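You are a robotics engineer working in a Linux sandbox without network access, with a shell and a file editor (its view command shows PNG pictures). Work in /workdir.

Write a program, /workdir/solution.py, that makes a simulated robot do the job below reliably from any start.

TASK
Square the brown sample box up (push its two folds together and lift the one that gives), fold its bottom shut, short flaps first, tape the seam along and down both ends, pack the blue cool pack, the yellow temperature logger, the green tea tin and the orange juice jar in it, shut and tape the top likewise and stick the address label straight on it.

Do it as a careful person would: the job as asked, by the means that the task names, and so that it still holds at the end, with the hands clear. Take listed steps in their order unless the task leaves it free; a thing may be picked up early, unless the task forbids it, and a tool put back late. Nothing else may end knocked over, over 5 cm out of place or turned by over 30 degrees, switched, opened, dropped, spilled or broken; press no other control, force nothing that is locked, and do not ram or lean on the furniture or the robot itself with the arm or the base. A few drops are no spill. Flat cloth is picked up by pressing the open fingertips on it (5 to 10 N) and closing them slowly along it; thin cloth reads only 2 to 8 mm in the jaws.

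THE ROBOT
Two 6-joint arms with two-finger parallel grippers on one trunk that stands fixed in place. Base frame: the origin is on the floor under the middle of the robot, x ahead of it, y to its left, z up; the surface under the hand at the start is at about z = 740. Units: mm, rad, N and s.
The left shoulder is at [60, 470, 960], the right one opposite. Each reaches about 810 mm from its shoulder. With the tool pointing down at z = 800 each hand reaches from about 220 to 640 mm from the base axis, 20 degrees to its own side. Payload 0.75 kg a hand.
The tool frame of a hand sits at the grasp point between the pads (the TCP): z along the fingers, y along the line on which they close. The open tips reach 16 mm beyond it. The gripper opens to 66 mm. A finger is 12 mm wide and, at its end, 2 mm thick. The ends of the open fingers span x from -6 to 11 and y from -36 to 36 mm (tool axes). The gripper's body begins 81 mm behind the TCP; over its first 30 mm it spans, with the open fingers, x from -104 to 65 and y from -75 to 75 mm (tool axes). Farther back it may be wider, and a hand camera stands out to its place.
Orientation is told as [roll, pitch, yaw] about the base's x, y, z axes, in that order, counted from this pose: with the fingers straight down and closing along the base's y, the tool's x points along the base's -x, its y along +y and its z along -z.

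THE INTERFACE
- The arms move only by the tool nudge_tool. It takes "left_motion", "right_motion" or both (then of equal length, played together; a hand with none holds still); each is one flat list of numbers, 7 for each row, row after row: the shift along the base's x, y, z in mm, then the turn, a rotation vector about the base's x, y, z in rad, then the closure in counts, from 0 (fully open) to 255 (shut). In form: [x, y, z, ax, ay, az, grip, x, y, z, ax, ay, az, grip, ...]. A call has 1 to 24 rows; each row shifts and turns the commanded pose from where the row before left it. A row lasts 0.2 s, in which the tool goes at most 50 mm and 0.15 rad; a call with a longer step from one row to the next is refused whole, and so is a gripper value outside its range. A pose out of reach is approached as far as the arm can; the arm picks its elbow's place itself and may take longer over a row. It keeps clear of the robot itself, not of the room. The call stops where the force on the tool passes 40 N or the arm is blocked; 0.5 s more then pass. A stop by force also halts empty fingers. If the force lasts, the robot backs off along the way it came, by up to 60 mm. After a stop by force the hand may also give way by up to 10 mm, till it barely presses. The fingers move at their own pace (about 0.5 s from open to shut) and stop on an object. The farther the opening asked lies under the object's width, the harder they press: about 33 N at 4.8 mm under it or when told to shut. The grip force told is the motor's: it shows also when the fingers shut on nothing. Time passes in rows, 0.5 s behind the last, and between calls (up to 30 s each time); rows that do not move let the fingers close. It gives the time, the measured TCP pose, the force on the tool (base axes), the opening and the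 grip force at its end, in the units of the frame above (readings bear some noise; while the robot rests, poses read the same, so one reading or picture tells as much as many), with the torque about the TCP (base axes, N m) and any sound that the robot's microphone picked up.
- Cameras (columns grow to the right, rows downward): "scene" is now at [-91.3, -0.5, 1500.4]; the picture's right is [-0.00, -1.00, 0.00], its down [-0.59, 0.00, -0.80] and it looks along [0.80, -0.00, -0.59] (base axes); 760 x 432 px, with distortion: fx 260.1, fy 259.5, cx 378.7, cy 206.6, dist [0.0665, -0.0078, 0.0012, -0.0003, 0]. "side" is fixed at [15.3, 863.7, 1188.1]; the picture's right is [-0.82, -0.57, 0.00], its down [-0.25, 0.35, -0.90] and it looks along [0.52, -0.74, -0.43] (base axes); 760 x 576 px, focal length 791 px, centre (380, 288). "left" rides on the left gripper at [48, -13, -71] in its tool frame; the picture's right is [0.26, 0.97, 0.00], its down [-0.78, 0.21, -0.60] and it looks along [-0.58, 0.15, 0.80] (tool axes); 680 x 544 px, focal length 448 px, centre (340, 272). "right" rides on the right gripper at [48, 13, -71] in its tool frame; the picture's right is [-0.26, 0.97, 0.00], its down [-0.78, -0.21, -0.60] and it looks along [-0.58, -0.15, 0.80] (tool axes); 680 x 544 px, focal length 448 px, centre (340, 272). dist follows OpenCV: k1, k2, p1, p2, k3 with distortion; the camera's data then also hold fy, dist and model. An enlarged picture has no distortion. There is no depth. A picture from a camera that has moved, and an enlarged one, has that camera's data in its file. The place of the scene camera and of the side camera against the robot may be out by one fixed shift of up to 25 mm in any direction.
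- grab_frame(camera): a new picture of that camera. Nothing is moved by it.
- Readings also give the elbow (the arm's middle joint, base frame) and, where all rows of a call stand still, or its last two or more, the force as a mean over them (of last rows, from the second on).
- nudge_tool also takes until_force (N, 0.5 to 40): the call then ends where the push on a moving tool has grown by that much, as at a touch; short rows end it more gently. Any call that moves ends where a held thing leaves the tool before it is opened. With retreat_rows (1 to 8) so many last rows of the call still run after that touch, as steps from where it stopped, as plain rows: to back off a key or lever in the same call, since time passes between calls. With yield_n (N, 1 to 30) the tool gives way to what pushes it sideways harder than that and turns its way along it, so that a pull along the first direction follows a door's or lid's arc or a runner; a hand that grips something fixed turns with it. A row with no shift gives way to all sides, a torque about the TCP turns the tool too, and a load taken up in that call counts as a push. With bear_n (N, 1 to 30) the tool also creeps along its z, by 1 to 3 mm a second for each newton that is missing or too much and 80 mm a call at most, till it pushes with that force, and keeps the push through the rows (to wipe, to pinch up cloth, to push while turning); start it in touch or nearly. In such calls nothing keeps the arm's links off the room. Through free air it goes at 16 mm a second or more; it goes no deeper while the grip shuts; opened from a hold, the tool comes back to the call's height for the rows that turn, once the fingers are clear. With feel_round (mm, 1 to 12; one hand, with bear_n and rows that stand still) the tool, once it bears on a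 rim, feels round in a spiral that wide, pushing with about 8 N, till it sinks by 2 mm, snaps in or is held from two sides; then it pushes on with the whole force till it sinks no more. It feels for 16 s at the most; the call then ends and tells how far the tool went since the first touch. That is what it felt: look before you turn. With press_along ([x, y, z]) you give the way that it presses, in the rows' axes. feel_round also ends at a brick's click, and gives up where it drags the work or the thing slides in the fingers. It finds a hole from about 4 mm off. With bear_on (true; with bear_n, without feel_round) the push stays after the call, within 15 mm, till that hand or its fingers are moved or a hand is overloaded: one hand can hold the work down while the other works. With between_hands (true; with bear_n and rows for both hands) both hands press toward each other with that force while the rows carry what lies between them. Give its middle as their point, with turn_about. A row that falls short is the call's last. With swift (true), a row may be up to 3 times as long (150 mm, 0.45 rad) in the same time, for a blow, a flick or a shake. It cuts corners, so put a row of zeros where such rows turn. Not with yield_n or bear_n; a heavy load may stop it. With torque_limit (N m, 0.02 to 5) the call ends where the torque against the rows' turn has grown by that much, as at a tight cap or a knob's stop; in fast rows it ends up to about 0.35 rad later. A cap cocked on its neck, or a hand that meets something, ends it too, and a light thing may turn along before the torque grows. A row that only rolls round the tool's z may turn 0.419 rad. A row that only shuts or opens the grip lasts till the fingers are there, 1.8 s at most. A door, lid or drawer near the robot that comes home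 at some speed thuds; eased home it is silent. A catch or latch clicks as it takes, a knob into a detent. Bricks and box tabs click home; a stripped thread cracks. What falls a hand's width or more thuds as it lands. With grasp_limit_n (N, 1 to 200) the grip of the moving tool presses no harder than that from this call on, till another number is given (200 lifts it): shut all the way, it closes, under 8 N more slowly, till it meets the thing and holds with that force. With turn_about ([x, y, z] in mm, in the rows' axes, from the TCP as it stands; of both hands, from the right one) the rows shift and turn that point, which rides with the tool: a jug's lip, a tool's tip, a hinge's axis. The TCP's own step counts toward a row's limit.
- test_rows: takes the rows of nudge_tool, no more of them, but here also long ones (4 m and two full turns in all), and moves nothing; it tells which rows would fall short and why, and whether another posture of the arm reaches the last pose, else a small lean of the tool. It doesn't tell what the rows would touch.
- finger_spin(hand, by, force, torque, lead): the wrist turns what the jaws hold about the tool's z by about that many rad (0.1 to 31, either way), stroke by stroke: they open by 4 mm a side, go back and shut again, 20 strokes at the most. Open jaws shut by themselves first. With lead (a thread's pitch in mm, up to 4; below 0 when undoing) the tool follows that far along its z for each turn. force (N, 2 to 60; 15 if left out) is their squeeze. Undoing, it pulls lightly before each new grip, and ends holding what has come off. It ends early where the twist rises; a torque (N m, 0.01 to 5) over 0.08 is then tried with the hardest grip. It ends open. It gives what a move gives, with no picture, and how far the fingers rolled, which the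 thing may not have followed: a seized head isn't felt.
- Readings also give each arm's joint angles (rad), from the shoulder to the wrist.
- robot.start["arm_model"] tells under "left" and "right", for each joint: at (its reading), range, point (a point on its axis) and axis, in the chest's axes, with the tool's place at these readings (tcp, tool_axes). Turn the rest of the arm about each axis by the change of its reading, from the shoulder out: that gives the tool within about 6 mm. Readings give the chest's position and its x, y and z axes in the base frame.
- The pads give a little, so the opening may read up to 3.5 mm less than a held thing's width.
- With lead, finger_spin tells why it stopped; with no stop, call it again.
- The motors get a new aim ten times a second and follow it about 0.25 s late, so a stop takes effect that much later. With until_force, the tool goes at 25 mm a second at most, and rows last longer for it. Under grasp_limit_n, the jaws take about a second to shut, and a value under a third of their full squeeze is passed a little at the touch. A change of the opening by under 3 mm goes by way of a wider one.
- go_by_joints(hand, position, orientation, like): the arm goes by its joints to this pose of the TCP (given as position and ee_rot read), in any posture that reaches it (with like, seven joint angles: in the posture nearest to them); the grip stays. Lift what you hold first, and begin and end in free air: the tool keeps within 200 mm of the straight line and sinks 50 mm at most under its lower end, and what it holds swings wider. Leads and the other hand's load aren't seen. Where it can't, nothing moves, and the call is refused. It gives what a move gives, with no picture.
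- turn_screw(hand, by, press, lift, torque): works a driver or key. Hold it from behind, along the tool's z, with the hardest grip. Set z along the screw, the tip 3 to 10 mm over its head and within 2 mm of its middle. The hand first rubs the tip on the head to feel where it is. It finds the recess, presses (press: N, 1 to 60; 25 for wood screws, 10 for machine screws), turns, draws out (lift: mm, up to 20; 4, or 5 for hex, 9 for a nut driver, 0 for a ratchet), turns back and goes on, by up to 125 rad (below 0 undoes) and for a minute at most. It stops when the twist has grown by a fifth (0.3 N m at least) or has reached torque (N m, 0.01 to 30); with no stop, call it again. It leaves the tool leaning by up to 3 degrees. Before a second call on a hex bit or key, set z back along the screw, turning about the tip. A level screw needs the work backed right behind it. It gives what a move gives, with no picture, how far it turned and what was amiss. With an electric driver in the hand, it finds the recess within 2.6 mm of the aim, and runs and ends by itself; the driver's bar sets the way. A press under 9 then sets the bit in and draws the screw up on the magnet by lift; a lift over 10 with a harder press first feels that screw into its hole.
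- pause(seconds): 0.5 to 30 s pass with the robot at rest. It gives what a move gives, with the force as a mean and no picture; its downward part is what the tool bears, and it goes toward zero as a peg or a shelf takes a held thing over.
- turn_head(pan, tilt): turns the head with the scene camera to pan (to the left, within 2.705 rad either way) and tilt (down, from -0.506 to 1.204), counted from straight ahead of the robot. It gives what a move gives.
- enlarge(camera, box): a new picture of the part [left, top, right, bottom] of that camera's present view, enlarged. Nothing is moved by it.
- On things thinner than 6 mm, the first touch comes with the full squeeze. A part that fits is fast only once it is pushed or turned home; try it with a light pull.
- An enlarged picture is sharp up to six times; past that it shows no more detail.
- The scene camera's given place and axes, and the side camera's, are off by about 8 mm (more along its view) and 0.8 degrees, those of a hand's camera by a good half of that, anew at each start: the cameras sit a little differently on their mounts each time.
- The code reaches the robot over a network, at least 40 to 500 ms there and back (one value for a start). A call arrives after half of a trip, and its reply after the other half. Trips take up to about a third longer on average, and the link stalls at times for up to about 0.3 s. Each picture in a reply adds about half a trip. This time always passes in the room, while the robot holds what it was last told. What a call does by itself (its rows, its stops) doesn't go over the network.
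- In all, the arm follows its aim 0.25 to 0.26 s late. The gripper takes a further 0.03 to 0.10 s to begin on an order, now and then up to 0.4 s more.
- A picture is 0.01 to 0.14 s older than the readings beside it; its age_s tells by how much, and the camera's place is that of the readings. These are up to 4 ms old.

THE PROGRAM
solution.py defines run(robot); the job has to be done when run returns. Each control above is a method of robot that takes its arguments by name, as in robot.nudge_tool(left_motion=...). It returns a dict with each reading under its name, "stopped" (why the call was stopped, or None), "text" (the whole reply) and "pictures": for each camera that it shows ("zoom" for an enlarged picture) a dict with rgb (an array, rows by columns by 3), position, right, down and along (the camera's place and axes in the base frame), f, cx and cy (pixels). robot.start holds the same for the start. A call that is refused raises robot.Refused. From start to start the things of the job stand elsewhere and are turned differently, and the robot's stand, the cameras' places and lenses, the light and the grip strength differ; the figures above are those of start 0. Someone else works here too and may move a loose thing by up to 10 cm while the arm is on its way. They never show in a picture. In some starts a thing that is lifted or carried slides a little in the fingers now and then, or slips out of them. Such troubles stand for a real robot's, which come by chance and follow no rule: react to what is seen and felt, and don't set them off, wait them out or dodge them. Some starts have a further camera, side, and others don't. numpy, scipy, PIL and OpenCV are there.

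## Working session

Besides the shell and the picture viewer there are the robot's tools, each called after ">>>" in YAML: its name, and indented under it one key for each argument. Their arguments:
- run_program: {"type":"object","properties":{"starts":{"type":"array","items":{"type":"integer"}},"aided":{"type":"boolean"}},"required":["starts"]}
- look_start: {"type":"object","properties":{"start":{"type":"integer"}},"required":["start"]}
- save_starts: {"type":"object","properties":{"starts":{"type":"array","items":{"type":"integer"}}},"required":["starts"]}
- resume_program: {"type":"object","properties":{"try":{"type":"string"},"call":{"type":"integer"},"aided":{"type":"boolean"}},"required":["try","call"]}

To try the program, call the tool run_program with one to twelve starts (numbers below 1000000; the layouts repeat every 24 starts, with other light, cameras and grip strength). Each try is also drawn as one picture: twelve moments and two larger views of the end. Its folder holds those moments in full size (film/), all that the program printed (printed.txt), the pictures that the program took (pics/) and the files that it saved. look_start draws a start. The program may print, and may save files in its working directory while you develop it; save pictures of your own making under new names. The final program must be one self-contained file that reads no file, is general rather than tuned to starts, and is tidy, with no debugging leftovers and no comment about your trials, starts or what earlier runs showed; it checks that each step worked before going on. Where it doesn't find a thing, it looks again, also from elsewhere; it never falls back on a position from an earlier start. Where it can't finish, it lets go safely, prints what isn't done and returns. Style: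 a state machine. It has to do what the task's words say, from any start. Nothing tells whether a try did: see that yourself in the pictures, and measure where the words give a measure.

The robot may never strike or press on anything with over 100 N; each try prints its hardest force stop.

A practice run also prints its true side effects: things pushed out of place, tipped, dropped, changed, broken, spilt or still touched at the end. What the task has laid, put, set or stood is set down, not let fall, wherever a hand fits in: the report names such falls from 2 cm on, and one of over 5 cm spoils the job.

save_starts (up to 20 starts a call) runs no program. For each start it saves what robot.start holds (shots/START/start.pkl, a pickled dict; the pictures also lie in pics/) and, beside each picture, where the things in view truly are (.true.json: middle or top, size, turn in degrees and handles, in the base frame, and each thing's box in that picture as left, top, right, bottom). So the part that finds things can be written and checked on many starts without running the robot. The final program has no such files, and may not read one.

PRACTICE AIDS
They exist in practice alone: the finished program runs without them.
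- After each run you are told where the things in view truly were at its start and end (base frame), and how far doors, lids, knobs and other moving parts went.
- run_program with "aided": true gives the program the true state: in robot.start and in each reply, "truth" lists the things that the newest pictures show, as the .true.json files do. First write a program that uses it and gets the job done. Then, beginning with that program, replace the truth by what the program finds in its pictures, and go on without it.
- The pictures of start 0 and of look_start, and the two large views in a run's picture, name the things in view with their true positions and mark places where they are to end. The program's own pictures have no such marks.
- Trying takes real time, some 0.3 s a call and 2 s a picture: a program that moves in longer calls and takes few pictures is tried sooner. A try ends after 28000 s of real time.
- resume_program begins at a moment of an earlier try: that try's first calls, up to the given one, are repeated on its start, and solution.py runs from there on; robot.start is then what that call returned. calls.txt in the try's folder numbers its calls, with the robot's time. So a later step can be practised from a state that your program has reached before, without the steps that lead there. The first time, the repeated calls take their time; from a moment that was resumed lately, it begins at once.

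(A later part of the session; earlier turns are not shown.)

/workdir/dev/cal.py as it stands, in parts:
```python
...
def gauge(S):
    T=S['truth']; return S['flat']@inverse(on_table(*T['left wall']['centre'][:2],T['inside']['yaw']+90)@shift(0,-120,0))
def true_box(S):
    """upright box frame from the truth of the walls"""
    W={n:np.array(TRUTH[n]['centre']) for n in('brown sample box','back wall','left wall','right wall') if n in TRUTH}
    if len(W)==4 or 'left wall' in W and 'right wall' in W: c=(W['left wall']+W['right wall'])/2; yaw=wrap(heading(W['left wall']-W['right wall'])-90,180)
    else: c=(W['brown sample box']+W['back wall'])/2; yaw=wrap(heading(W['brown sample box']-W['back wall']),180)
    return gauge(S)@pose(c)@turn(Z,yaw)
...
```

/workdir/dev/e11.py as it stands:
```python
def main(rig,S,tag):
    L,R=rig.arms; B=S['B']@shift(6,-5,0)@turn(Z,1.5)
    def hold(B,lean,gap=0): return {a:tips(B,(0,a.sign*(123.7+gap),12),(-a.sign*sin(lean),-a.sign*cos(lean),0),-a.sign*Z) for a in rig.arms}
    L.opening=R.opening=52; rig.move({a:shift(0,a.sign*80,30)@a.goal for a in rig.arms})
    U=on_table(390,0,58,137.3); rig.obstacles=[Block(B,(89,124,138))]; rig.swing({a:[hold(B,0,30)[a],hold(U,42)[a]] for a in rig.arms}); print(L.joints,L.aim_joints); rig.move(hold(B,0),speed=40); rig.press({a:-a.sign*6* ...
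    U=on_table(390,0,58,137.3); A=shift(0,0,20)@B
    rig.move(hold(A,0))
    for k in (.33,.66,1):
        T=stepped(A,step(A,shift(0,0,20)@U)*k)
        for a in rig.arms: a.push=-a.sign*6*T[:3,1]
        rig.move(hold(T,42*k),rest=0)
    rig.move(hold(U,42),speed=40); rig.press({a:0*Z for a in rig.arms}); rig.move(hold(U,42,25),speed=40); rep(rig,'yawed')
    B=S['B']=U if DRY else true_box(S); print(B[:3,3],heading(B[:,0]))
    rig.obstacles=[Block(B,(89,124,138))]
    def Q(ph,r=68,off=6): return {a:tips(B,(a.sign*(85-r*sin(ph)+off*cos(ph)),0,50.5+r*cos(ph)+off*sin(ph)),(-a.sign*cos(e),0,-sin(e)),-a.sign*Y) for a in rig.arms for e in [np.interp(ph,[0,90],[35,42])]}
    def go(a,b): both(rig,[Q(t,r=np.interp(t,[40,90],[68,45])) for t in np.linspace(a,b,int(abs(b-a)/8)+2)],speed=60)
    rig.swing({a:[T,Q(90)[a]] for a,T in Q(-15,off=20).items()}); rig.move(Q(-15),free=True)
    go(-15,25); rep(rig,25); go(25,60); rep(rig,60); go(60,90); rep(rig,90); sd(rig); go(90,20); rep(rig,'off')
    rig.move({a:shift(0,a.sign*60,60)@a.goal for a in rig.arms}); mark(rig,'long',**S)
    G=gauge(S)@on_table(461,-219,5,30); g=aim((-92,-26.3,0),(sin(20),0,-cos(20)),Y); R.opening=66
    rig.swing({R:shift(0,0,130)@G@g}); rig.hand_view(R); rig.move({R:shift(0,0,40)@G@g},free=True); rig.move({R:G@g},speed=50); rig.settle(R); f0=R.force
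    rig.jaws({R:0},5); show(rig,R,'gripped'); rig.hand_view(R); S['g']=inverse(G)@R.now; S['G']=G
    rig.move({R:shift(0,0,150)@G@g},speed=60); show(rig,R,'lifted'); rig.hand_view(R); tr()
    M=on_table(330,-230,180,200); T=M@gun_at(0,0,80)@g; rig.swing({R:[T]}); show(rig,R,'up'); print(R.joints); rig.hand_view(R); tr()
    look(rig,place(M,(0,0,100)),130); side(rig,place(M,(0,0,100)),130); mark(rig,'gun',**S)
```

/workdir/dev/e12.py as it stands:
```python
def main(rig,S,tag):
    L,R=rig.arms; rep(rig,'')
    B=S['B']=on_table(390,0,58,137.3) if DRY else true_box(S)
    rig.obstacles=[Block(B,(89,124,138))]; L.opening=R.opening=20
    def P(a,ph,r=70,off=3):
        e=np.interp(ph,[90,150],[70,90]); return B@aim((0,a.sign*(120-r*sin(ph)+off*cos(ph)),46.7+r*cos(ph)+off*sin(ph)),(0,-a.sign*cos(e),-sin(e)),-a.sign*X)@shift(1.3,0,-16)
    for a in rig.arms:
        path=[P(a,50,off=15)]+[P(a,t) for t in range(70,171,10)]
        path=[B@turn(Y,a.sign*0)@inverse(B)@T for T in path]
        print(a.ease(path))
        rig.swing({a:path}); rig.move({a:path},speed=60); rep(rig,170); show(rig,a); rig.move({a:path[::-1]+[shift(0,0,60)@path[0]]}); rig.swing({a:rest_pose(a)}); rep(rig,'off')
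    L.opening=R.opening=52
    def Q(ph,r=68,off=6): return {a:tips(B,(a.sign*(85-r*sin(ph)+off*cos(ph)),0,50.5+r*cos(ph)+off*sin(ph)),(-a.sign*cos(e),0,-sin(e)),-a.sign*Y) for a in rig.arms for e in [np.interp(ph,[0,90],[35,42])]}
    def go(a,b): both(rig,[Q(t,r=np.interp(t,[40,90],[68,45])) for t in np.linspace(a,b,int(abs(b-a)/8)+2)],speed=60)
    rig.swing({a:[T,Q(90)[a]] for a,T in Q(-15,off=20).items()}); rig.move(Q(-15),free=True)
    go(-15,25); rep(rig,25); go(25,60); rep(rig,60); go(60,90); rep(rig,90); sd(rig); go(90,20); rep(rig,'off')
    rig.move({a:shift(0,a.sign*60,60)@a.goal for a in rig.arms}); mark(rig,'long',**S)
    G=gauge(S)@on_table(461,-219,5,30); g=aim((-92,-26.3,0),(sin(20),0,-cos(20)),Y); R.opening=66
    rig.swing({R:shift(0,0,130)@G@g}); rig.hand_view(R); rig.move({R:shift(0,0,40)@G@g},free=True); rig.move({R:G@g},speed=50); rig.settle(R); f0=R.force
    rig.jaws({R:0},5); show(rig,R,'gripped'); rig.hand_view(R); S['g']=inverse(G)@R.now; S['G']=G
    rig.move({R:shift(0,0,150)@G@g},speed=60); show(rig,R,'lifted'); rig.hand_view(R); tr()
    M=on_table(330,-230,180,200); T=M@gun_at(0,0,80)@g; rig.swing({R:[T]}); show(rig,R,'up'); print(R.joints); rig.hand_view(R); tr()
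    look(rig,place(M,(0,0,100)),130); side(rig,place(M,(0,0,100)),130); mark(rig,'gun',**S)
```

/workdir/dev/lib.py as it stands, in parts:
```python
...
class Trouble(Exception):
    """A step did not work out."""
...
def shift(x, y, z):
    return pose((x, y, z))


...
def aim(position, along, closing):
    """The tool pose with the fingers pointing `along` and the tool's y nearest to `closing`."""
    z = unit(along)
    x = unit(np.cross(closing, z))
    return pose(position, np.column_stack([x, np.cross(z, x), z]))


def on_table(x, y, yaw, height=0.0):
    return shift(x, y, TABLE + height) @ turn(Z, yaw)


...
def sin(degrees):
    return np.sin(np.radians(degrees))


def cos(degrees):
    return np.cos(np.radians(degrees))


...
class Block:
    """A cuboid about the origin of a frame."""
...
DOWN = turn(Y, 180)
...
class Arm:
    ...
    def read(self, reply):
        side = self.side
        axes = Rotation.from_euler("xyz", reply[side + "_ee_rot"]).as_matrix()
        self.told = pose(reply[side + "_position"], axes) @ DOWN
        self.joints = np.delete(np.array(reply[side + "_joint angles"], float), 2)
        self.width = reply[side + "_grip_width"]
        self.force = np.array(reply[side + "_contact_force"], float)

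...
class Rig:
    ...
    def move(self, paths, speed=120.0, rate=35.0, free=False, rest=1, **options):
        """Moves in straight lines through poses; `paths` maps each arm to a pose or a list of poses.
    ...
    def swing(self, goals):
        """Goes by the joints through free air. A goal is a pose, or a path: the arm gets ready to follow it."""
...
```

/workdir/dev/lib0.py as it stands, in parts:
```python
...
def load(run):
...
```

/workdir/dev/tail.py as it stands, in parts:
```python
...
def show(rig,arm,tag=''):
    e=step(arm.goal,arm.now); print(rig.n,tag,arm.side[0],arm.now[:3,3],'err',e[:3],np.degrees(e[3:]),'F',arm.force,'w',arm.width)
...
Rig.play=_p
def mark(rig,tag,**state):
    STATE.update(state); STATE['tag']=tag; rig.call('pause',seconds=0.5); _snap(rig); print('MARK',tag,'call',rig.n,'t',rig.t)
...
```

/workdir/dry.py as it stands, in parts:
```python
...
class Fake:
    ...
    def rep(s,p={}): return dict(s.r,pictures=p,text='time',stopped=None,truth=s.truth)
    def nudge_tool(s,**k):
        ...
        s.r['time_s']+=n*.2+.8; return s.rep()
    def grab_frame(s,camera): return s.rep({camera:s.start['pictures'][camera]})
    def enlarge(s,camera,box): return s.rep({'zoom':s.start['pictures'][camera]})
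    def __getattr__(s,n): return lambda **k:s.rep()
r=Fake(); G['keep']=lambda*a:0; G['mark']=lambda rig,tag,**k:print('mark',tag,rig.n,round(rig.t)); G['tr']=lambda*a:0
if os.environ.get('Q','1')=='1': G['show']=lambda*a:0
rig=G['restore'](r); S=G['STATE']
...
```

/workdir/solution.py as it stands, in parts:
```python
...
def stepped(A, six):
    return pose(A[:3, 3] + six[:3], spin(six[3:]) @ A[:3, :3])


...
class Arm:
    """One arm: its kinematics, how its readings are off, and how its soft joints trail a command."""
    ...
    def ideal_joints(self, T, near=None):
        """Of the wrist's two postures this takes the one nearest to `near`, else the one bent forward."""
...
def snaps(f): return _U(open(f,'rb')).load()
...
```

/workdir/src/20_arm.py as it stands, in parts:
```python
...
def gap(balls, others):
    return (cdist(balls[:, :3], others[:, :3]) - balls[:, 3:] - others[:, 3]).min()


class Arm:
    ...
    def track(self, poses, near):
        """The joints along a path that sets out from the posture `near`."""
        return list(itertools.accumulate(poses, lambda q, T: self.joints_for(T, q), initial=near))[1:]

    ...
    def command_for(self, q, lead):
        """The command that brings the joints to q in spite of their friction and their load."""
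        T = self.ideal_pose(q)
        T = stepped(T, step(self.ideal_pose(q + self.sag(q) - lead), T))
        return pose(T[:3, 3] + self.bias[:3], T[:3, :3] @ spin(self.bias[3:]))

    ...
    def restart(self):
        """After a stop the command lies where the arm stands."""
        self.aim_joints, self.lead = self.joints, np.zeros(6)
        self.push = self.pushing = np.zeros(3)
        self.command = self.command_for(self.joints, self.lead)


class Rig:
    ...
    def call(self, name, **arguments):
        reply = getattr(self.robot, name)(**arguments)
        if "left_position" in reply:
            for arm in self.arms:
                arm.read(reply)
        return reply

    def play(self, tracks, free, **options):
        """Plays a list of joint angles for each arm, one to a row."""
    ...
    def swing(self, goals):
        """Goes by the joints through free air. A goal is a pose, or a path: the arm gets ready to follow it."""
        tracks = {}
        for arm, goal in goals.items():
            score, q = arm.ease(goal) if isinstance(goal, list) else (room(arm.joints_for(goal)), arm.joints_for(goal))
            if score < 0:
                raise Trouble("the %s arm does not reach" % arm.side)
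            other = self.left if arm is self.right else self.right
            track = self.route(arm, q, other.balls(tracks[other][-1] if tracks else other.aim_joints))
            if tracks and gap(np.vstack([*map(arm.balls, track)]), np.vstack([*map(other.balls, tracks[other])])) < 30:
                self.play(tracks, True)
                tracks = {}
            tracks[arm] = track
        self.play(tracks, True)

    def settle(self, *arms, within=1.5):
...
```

```bash
cd /workdir; python3 - <<'E'
s=open('/workdir/dev/e11.py').read()
a=s.index("    L.opening=R.opening=52"); b=s.index("    U=on_table(390,0,58,137.3); rig.obst")
s=s[:a]+'''    rig.move({a:shift(0,a.sign*80,50)@a.goal for a in rig.arms}); rig.obstacles=[Block(B,(89,124,138))]
    def P(a,ph,r=70,off=3):
        e=np.interp(ph,[90,150],[70,90]); return B@aim((0,a.sign*(120-r*sin(ph)+off*cos(ph)),46.7+r*cos(ph)+off*sin(ph)),(0,-a.sign*cos(e),-sin(e)),-a.sign*X)@shift(1.3,0,-16)
    path={a:[shift(0,0,60)@P(a,60)]+[P(a,t) for t in range(60,171,10)] for a in rig.arms}
    rig.swing(path); rig.move(path,speed=60); rep(rig,170); show(rig,L); show(rig,R); rig.move({a:p[::-1] for a,p in path.items()}); rep(rig,'off')
    if not DRY: B=true_box(S)
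    L.opening=R.opening=52
'''+s[b:]
open('/workdir/dev/e12.py','w').write(s)
E
./b dev/cal.py dev/e12.py && ./dry.py 3 bent
```

```text
[ 0.2  0.6  2.1 -1.3 -1.5  1.9] [ 0.2  0.6  2.1 -1.3 -1.5  1.9]
[390.    0.  877.3] 58.00000000000001
DRY FAIL TypeError("<lambda>() got multiple values for argument 'tag'") [('main', 875)] 
```

```bash
cd /workdir; sed -i 's/def mark(rig,tag,\*\*state)/def mark(rig,tag,\/,**state)/' dev/tail.py; sed -i "s/lambda rig,tag,\*\*k/lambda rig,tag,\/,**k/" dry.py; ./b dev/cal.py dev/e12.py && ./dry.py 3 bent | tail -1
```

```text
dry ok 149 calls 73 s
```

>>> resume_program:
  try: "019_start3"
  call: 106
  aided: true

```text
start 3: the program ran to its end; ended at 266 s after 33 calls; force stops 0; side effects: none; picture: runs/022_start3/film.png
truly, at the start (base frame, mm): brown sample box middle [415.0, 170.0, 742.0], turned -90.0 degrees; blue cool pack middle [585.0, 454.0, 752.0], turned 176.0 degrees; brown sample box inside top [370.0, 170.0, 828.0], turned -90.0 degrees; yellow temperature logger middle [416.0, 466.0, 750.0], turned -163.0 degrees; green tea tin middle [301.0, 328.0, 760.0], turned 100.0 degrees; orange juice jar middle [407.0, 358.0, 770.0], turned 14.0 degrees; address label middle [410.0, -390.0, 815.0], turned -90.0 degrees; brown sample box back bottom flap middle [321.0, 0.0, 752.0], turned to 0.0 degrees (shut 90.0, open 0.0); brown sample box back wall middle [415.0, 0.0, 752.0], turned to 178.0 degrees (shut 90.0, open 0.0); brown sample box back top flap middle [509.0, 0.0, 752.0], turned to 0.0 degrees (shut 90.0, open 0.0); brown sample box front bottom flap middle [321.0, 170.0, 742.0], turned to 0.0 degrees (shut 90.0, open 0.0); brown sample box left bottom flap middle [325.0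, 205.0, 749.0], turned to 0.0 degrees (shut 90.0, open 0.0); brown sample box left wall middle [415.0, 205.0, 749.0], turned to 2.0 degrees (shut 90.0, open 0.0); red tape gun middle [424.0, -233.0, 769.0], turned 5.0 degrees; brown sample box front top flap middle [509.0, 170.0, 742.0], turned to 0.0 degrees (shut 90.0, open 0.0); brown sample box left top flap middle [505.0, 205.0, 749.0], turned to 0.0 degrees (shut 90.0, open 0.0)
truly, at the end (base frame, mm): brown sample box middle [349.0, -80.0, 876.0], turned -31.0 degrees; blue cool pack middle [585.0, 454.0, 752.0], turned 176.0 degrees; brown sample box inside top [394.0, -6.0, 921.0], turned -31.0 degrees; yellow temperature logger middle [416.0, 466.0, 750.0], turned -163.0 degrees; green tea tin middle [301.0, 328.0, 760.0], turned 100.0 degrees; orange juice jar middle [407.0, 358.0, 770.0], turned 14.0 degrees; address label middle [410.0, -390.0, 815.0], turned -90.0 degrees; brown sample box back bottom flap middle [430.0, 42.0, 961.0], turned to 38.9 degrees (shut 90.0, open 0.0); brown sample box back wall middle [444.0, 65.0, 876.0], turned to 92.3 degrees (shut 90.0, open 0.0); brown sample box left bottom flap middle [328.0, 31.0, 924.0], turned to 89.3 degrees (shut 90.0, open 0.0); brown sample box front bottom flap middle [362.0, -58.0, 962.0], turned to 36.2 degrees (shut 90.0, open 0.0); brown sample box right bottom flap middle [465.0, -46.0, 924.0], turned to 89.2 degrees (shut 90.0, open 0.0); brown sample box left wall middle [292.0, 55.0, 876.0], turned to 87.7 degrees (shut 90.0, open 0.0); brown sample box right wall middle [501.0, -70.0, 876.0], turned to 87.7 degrees (shut 90.0, open 0.0); brown sample box back top flap middle [443.0, 65.0, 783.0], turned to 1.3 degrees (shut 90.0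, open 0.0); brown sample box left top flap middle [292.0, 55.0, 787.0], turned to -0.0 degrees (shut 90.0, open 0.0)
truly, parts that move: brown sample box back bottom flap turns from 90 (shut) to 0 (open) degrees: 0 at the start, 0 to 75.3 on the way, 38.9 at the end; brown sample box back wall turns from 90 (shut) to 0 (open) degrees: 178 at the start, 90.3 to 178 on the way, 92.3 at the end; brown sample box back top flap turns from 90 (shut) to 0 (open) degrees: 0 at the start, 0 to 1.3 on the way, 1.3 at the end; brown sample box front bottom flap turns from 90 (shut) to 0 (open) degrees: 0 at the start, 0 to 70.7 on the way, 36.2 at the end; brown sample box left bottom flap turns from 90 (shut) to 0 (open) degrees: 0 at the start, 0 to 159 on the way, 89.3 at the end; brown sample box left wall turns from 90 (shut) to 0 (open) degrees: 2 at the start, 2 to 89.6 on the way, 87.7 at the end; brown sample box front top flap turns from 90 (shut) to 0 (open) degrees: 0 at the start, 0 to 1.9 on the way, 0.8 at the end; brown sample box left top flap turns from 90 (shut) to 0 (open) degrees: 0 at the start, 0 to 0 on the way, -0 at the end
  truth 170 btf=1 bw=90 ftf=2 lbf=159 ltf=-0 lw=90 rbf=159 rtf=-0 rw=90 | box [319, 29, 876] yaw -88 tilt 90
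111  l [399.4 126.9 874.2] err [ -2.5 -10.4   4. ] [-1.4 -0.3 -0.5] F [  8.2 -16.2   0. ] w 19.7
111  r [404.5 -57.1 875.7] err [-3.1 12.7  5.5] [ 1.3 -0.4  0.1] F [ 7.9 19.8  1.1] w 19.9
  truth off bbf=0 bw=91 fbf=0 lbf=88 ltf=-0 lw=89 rbf=88 rtf=-0 rw=89 | box [320, 29, 876] yaw -88 tilt 90
[ 0.2  0.6  2.1 -1.3 -1.5  1.9] [ 0.2  0.6  2.1 -1.3 -1.5  1.9]
  truth yawed bbf=0 bw=92 lbf=88 ltf=-0 lw=88 rbf=88 rtf=-0 rw=88 | box [348, -80, 876] yaw -31 tilt 90 | gun [424, -233, 769] yaw 5 tilt 0
[391.8  -3.3 876. ] 59.51242482153512
  truth 25 bbf=18 btf=1 bw=92 fbf=21 ftf=1 lbf=88 lw=88 rbf=88 rw=88 | box [349, -80, 876] yaw -31 tilt 90
  truth 60 bbf=49 btf=1 bw=92 fbf=50 ftf=1 lbf=89 lw=88 rbf=89 rw=88 | box [349, -80, 876] yaw -31 tilt 90
  truth 90 bbf=75 btf=1 bw=92 fbf=70 ftf=1 lbf=89 lw=88 rbf=89 rw=88 | box [349, -80, 876] yaw -31 tilt 90
  truth off bbf=39 btf=1 bw=92 fbf=36 ftf=1 lbf=89 lw=88 rbf=89 rw=88 | box [349, -80, 876] yaw -31 tilt 90
MARK long call 138 t 264.4
  ! 139 ["right hand out of reach, approached as far as the arm can: row 5 (row 5: the arm can't take that pose from this posture; short by 24.0 mm and 0.122 rad)"]
EXC Trouble('the arm was stopped: out of reach') [('main', 877), ('swing', 418), ('_p', 790), ('play', 344)]
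real 53 cpu 2
```

```bash
cd /workdir; ./lv '*' 4 480
```

```text
(no output)
```

View /workdir/v/m.png

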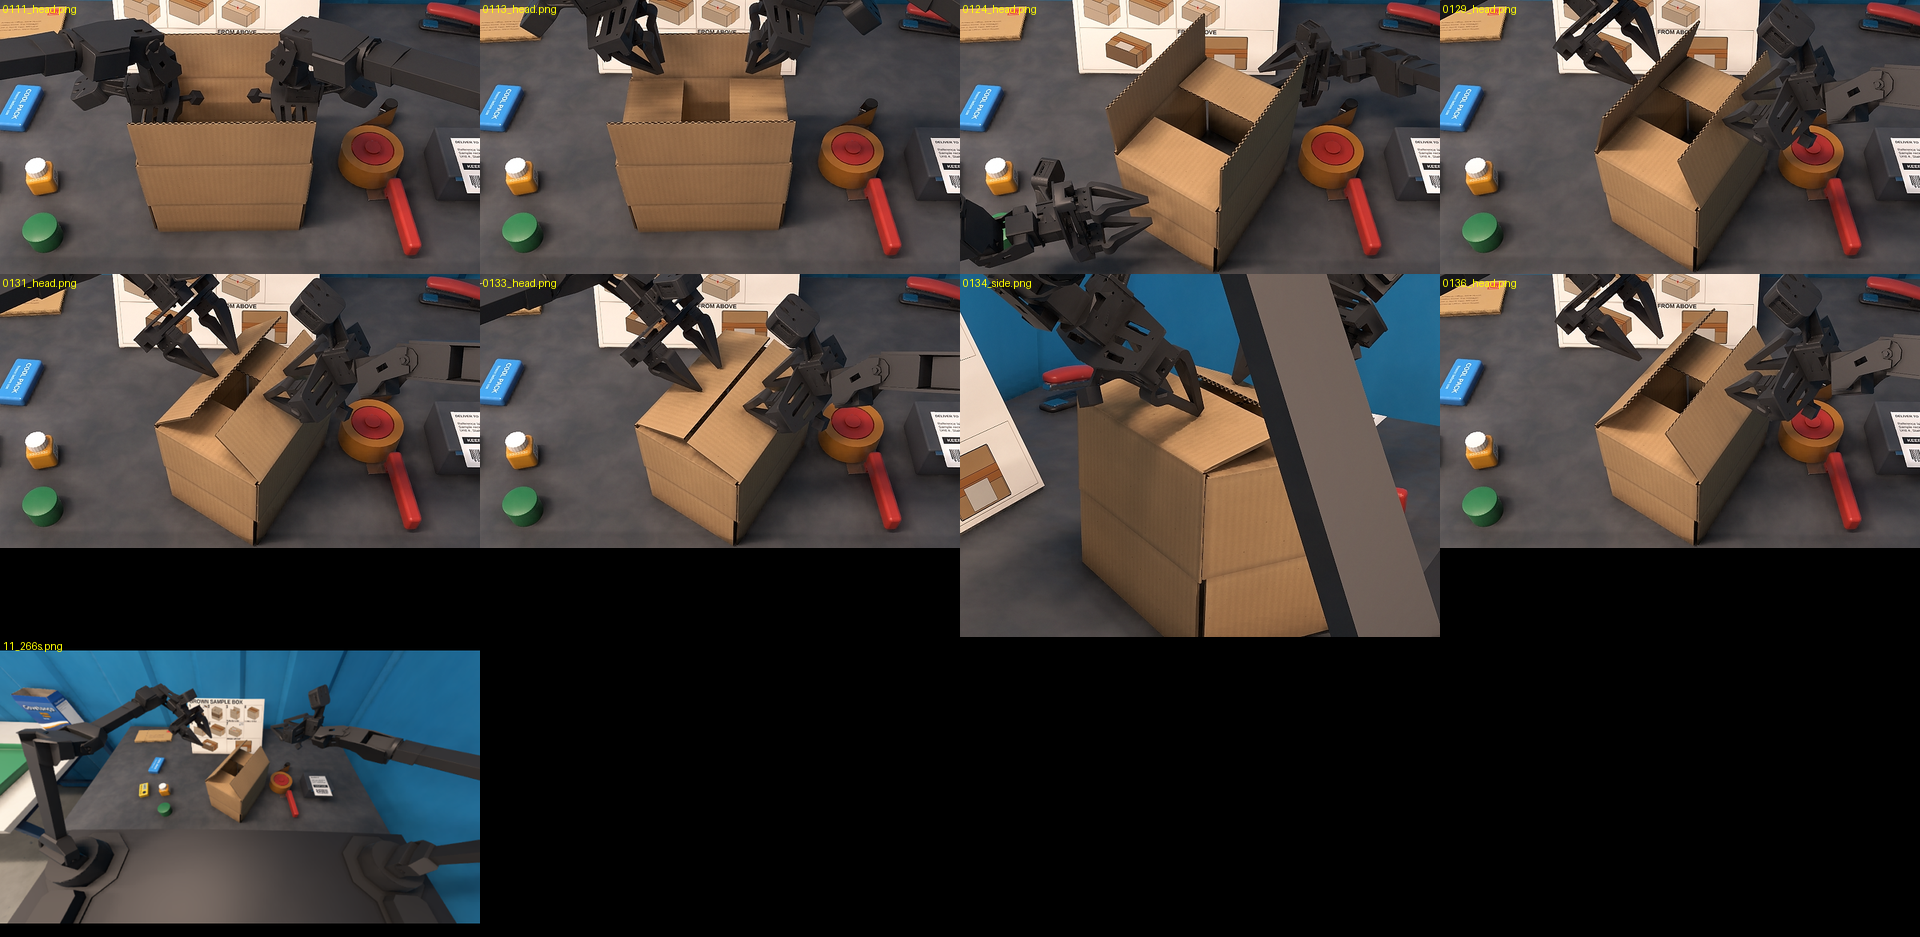

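```bash
cd /workdir; cat > dev/a12.py <<'E'
import sys,pickle,numpy as np
G={'__name__':'sol'}; exec(open('solution.py').read(),G); globals().update({k:v for k,v in G.items() if k!='__name__'})
np.set_printoptions(precision=2)
run,n,side=sys.argv[1],int(sys.argv[2]),sys.argv[3]
log={l[0]:l for l in pickle.load(open(f'runs/{run}/log.pkl','rb'))}
d=[d for d in snaps(f'runs/{run}/snaps.pkl') if d['n']<n][-1]
a=Arm.__new__(Arm); a.__dict__.update(d['arms'][side=='right']); c=a.command; q=a.joints; print(q)
for w in np.reshape(log[n][2][side+'_motion'],(-1,7)): c=stepped(c,w[:6]); q=a.ideal_joints(c,q); print(q)
print(log[n][3][side+'_joint angles'])
E
python3 dev/a12.py 022_start3 139 right | sed -n '1,9p;$p'; python3 dev/a12.py 022_start3 114 right
```

```text
[ 0.76 -0.2   2.03 -2.63 -0.45  2.45]
[ 0.74 -0.21  1.99 -2.43 -0.35  2.3 ]
[ 0.74 -0.2   1.99 -2.26 -0.25  2.19]
[ 0.73 -0.18  1.99 -2.11 -0.14  2.09]
[ 0.73 -0.18  1.98 -2.14 -0.03  2.17]
[ 0.72 -0.18  1.98 -1.58  0.08  1.66]
[ 0.72 -0.17  1.98 -1.46  0.19  1.59]
[ 0.72 -0.14  2.01 -1.3   0.27  1.48]
[ 0.72 -0.11  2.03 -1.14  0.34  1.37]
[0.73, -0.18, 0.0, 2.014, -2.117, -0.019, 2.145]
[0.81 0.57 0.86 0.22 1.46 2.33]
[0.81 0.51 0.76 0.18 1.52 2.37]
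[0.8  0.45 0.71 0.15 1.54 2.4 ]
[0.78 0.47 0.79 0.07 1.39 2.37]
[ 0.75  0.48  0.87 -0.02  1.21  2.35]
[ 0.72  0.49  0.93 -0.11  1.05  2.34]
[ 0.7   0.49  0.99 -0.2   0.89  2.32]
[ 0.67  0.5   1.06 -0.28  0.73  2.31]
[ 0.65  0.5   1.12 -0.37  0.56  2.29]
[ 0.62  0.51  1.18 -0.46  0.4   2.28]
[ 0.6   0.52  1.24 -0.56  0.24  2.28]
[ 0.57  0.52  1.31 -0.71  0.08  2.33]
[ 0.55  0.53  1.37 -0.6  -0.08  2.12]
[ 0.52  0.53  1.43 -0.74 -0.24  2.17]
[ 0.5   0.54  1.49 -0.84 -0.4   2.16]
[ 0.47  0.55  1.55 -0.93 -0.56  2.15]
[ 0.45  0.56  1.6  -1.01 -0.71  2.14]
[ 0.42  0.56  1.66 -1.09 -0.86  2.13]
[ 0.4   0.57  1.72 -1.17 -1.01  2.12]
[ 0.38  0.58  1.77 -1.24 -1.15  2.1 ]
[ 0.36  0.58  1.82 -1.32 -1.3   2.09]
[ 0.35  0.61  1.88 -1.35 -1.4   2.07]
[ 0.37  0.69  1.93 -1.3  -1.42  2.03]
[ 0.37  0.69  1.93 -1.3  -1.42  2.03]
[0.358, 0.702, 0.0, 1.932, -1.325, -1.421, 2.033]
```

```bash
cd /workdir; python3 - <<'E'
p='src/20_arm.py'; s=open(p).read()
s=s.replace('''            if tracks and gap(np.vstack([*map(arm.balls, track)]), np.vstack([*map(other.balls, tracks[other])])) < 30:
                self.play(tracks, True)
                tracks = {}
            tracks[arm] = track
        self.play(tracks, True)
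''','''            flips = q[4] * arm.aim_joints[4] < 0
            if tracks and (flips or gap(np.vstack([*map(arm.balls, track)]), np.vstack([*map(other.balls, tracks[other])])) < 30):
                self.play(tracks, True)
                tracks = {}
            tracks[arm] = self.straighten_through(arm, track) if flips else track
        self.play(tracks, True)

    def straighten_through(self, arm, track):
        """Follows a track past the place where the wrist is straight, which rows cannot pass; gives the rest."""
        bends = np.array(track)[:, 4] * np.sign(track[-1][4])
        before, after = np.argmax(bends > -0.2), np.argmax(bends >= min(0.2, bends[-1]))
        if before:
            self.play({arm: track[:before]}, False)
        arm.aim_joints, arm.lead, arm.bias = track[after], np.zeros(6), np.zeros(6)
        arm.command = arm.command_for(arm.aim_joints, arm.lead)
        reply = self.call("go_by_joints", hand=arm.side, position=arm.command[:3, 3].tolist(),
                          orientation=Rotation.from_matrix((arm.command @ DOWN)[:3, :3]).as_euler("xyz").tolist(),
                          like=np.insert(arm.aim_joints, 2, 0.0).tolist())
        if reply["stopped"] or np.abs(arm.joints - arm.aim_joints).max() > 0.8:
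            arm.restart()
            raise Trouble("the %s wrist did not turn over" % arm.side)
        return track[after:]
''')
s=s.replace('''        reply = getattr(self.robot, name)(**arguments)
''','''        try:
            reply = getattr(self.robot, name)(**arguments)
        except self.robot.Refused as refusal:
            raise Trouble("the robot refused: %s" % refusal) from None
''')
open(p,'w').write(s)
s=open('dev/e12.py').read()
a=s.index("    L,R=rig.arms"); b=s.index("    G=gauge(S)")
open('dev/e13.py','w').write(s[:a]+"    L,R=rig.arms\n"+s[b:])
E
./b dev/cal.py dev/e13.py && ./dry.py 3 022:138 | tail -1; python3 - <<'E'
p='/workdir/dry.py'; s=open(p).read()
s=s.replace("    def grab_frame","""    def go_by_joints(s,hand,position,orientation,like):
        s.c[hand]=G['pose'](position,Rotation.from_euler('xyz',orientation).as_matrix())@G['DOWN']; s.A[hand].joints=np.delete(like,2); return s.nudge_tool(**{hand+'_motion':[0]*6+[255*(1-s.r[hand+'_grip_width']/66)]})
    def grab_frame""")
open(p,'w').write(s)
E
./dry.py 3 022:138 | tail -1
```

```text
DRY FAIL Trouble('the right wrist did not turn over') [('main', 874), ('swing', 421), ('straighten_through', 437)] 
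dry ok 152 calls 19 s
```

>>> resume_program:
  try: "022_start3"
  call: 138
  aided: true

```text
start 3: the program ran to its end; ended at 292 s after 19 calls; force stops 0; side effects: parcel gun is still touched; picture: runs/023_start3/film.png
truly, at the start (base frame, mm): brown sample box middle [415.0, 170.0, 742.0], turned -90.0 degrees; blue cool pack middle [585.0, 454.0, 752.0], turned 176.0 degrees; brown sample box inside top [370.0, 170.0, 828.0], turned -90.0 degrees; yellow temperature logger middle [416.0, 466.0, 750.0], turned -163.0 degrees; green tea tin middle [301.0, 328.0, 760.0], turned 100.0 degrees; orange juice jar middle [407.0, 358.0, 770.0], turned 14.0 degrees; address label middle [410.0, -390.0, 815.0], turned -90.0 degrees; brown sample box back bottom flap middle [321.0, 0.0, 752.0], turned to 0.0 degrees (shut 90.0, open 0.0); brown sample box back wall middle [415.0, 0.0, 752.0], turned to 178.0 degrees (shut 90.0, open 0.0); brown sample box back top flap middle [509.0, 0.0, 752.0], turned to 0.0 degrees (shut 90.0, open 0.0); brown sample box front bottom flap middle [321.0, 170.0, 742.0], turned to 0.0 degrees (shut 90.0, open 0.0); brown sample box left bottom flap middle [325.0, 205.0, 749.0], turned to 0.0 degrees (shut 90.0, open 0.0); brown sample box left wall middle [415.0, 205.0, 749.0], turned to 2.0 degrees (shut 90.0, open 0.0); red tape gun middle [424.0, -233.0, 769.0], turned 5.0 degrees; brown sample box front top flap middle [509.0, 170.0, 742.0], turned to 0.0 degrees (shut 90.0, open 0.0); brown sample box left top flap middle [505.0, 205.0, 749.0], turned to 0.0 degrees (shut 90.0, open 0.0)
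truly, at the end (base frame, mm): brown sample box middle [349.0, -80.0, 876.0], turned -31.0 degrees; blue cool pack middle [585.0, 454.0, 752.0], turned 176.0 degrees; brown sample box inside top [394.0, -6.0, 921.0], turned -31.0 degrees; yellow temperature logger middle [416.0, 466.0, 750.0], turned -163.0 degrees; green tea tin middle [301.0, 328.0, 760.0], turned 100.0 degrees; orange juice jar middle [407.0, 358.0, 770.0], turned 14.0 degrees; address label middle [410.0, -390.0, 815.0], turned -90.0 degrees; red tape gun middle [367.0, -216.0, 1090.0], turned 63.0 degrees; brown sample box back bottom flap middle [430.0, 42.0, 961.0], turned to 38.9 degrees (shut 90.0, open 0.0); brown sample box back wall middle [444.0, 65.0, 876.0], turned to 92.3 degrees (shut 90.0, open 0.0); brown sample box left bottom flap middle [328.0, 31.0, 924.0], turned to 89.3 degrees (shut 90.0, open 0.0); brown sample box front bottom flap middle [362.0, -58.0, 962.0], turned to 36.2 degrees (shut 90.0, open 0.0); brown sample box right bottom flap middle [465.0, -46.0, 924.0], turned to 89.2 degrees (shut 90.0, open 0.0); brown sample box left wall middle [292.0, 55.0, 876.0], turned to 87.7 degrees (shut 90.0, open 0.0); brown sample box right wall middle [501.0, -70.0, 876.0], turned to 87.7 degrees (shut 90.0, open 0.0); brown sample box back top flap middle [443.0, 65.0, 783.0], turned to 1.3 degrees (shut 90.0, open 0.0)
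truly, parts that move: brown sample box back bottom flap turns from 90 (shut) to 0 (open) degrees: 0 at the start, 0 to 75.3 on the way, 38.9 at the end; brown sample box back wall turns from 90 (shut) to 0 (open) degrees: 178 at the start, 90.3 to 178 on the way, 92.3 at the end; brown sample box back top flap turns from 90 (shut) to 0 (open) degrees: 0 at the start, 0 to 1.3 on the way, 1.3 at the end; brown sample box front bottom flap turns from 90 (shut) to 0 (open) degrees: 0 at the start, 0 to 70.7 on the way, 36.2 at the end; brown sample box left bottom flap turns from 90 (shut) to 0 (open) degrees: 0 at the start, 0 to 159 on the way, 89.3 at the end; brown sample box left wall turns from 90 (shut) to 0 (open) degrees: 2 at the start, 2 to 89.6 on the way, 87.7 at the end; brown sample box front top flap turns from 90 (shut) to 0 (open) degrees: 0 at the start, 0 to 1.9 on the way, 0.8 at the end; brown sample box left top flap turns from 90 (shut) to 0 (open) degrees: 0 at the start, 0 to 0 on the way, -0 at the end
149 gripped r [ 366.9 -249.4  768.7] err [-1.9  0.1 -1.3] [-0.1  0.3  0.1] F [-3.3 -2.9  0. ] w 21.4
151 lifted r [ 371.9 -248.3  917.2] err [ 3.2  1.2 -2.8] [ 0.1  0.4 -0.1] F [-0.2 -0.7 -9.3] w 21.4
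  truth  bbf=39 bw=92 fbf=36 ftf=1 lbf=89 rbf=89 rw=88 | box [349, -80, 876] yaw -31 tilt 90 | gun [430, -231, 899] yaw 5 tilt 20
153 up r [ 337.2 -227.6 1142. ] err [ 6.2  2.4 -1.2] [-1.4  1.  -0.2] F [ 0.4  1.4 -8.4] w 21.4
[ 0.2 -0.3  2.   1.2  1.3  1.3]
  truth  bbf=39 btf=1 bw=92 fbf=36 lbf=89 lw=88 rbf=89 rw=88 | box [349, -80, 876] yaw -31 tilt 90 | gun [367, -216, 1089] yaw 64 tilt 107
MARK gun call 157 t 292.2
real 27 cpu 1
```

```bash
cd /workdir; ./lv '*' 4 480
```

```text
(no output)
```

View /workdir/v/m.png

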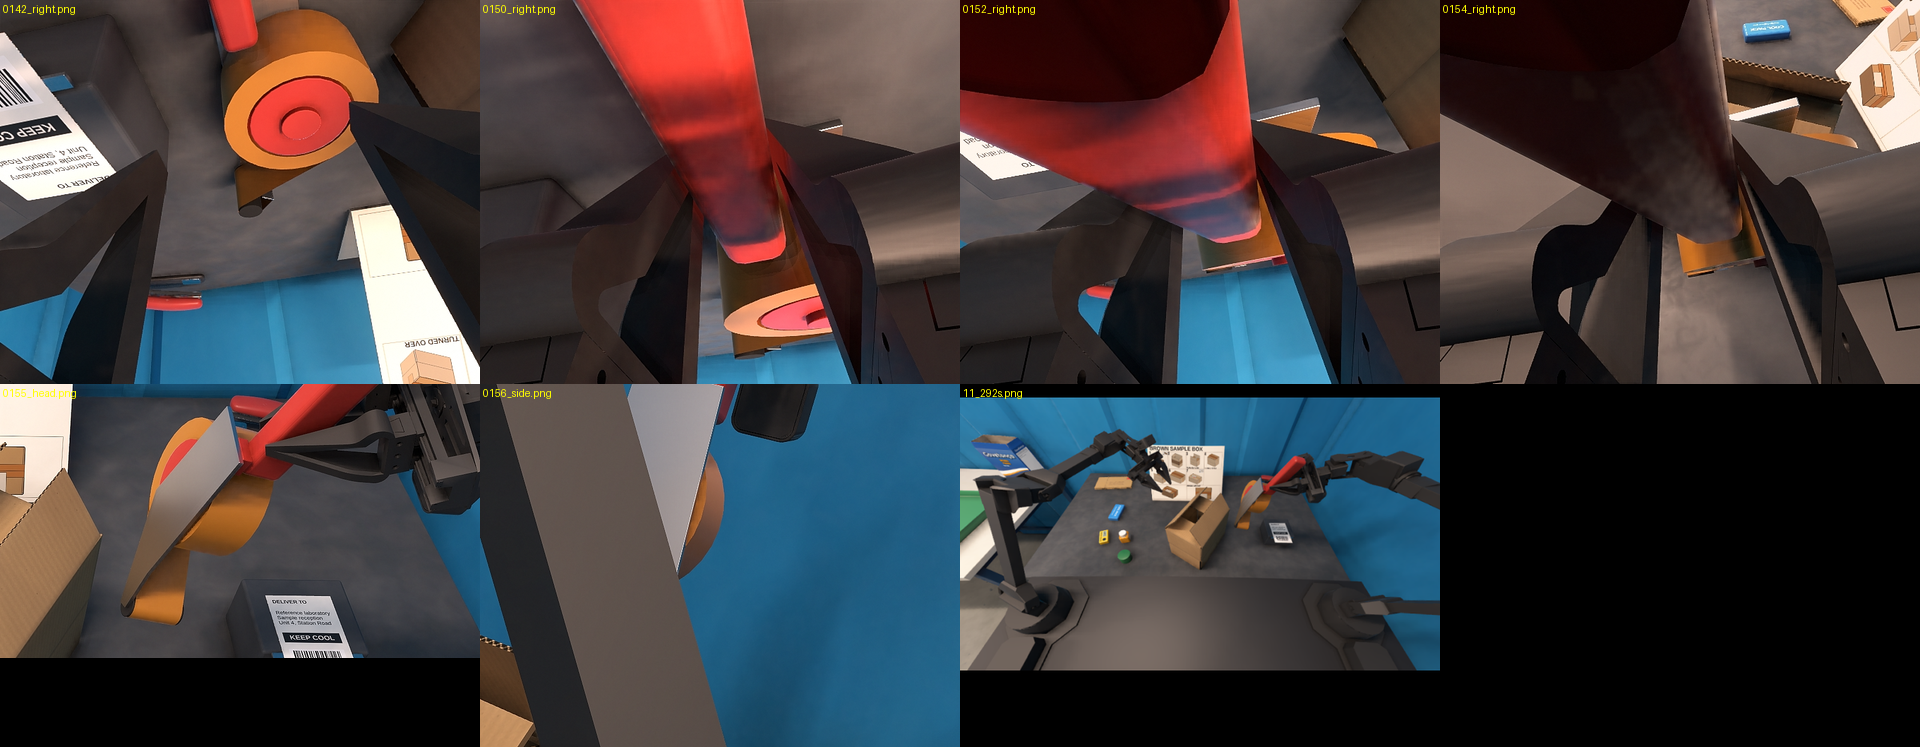

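```bash
cd /workdir; ls; ls src dev; wc -l src/*.py
```

```text
b
cache
dev
dry.py
lv
mont.py
pics
runs
shots
solution.py
src
start0
v
dev:
a1.py
a10.py
a11.py
a12.py
a2.py
a3.py
a4.py
a5.py
a6.py
a7.py
a8.py
a9.py
base0.py
cal.py
e1.py
e10.py
e11.py
e12.py
e13.py
e2.py
e3.py
e4.py
e5.py
e6.py
e7.py
e8.py
e9.py
kin0.py
lay.py
lib.py
lib0.py
off.py
tail.py
vis0.py

src:
10_geometry.py
20_arm.py
30_vision.py
40_calibrate.py
  124 src/10_geometry.py
  358 src/20_arm.py
  127 src/30_vision.py
  155 src/40_calibrate.py
  764 total
```

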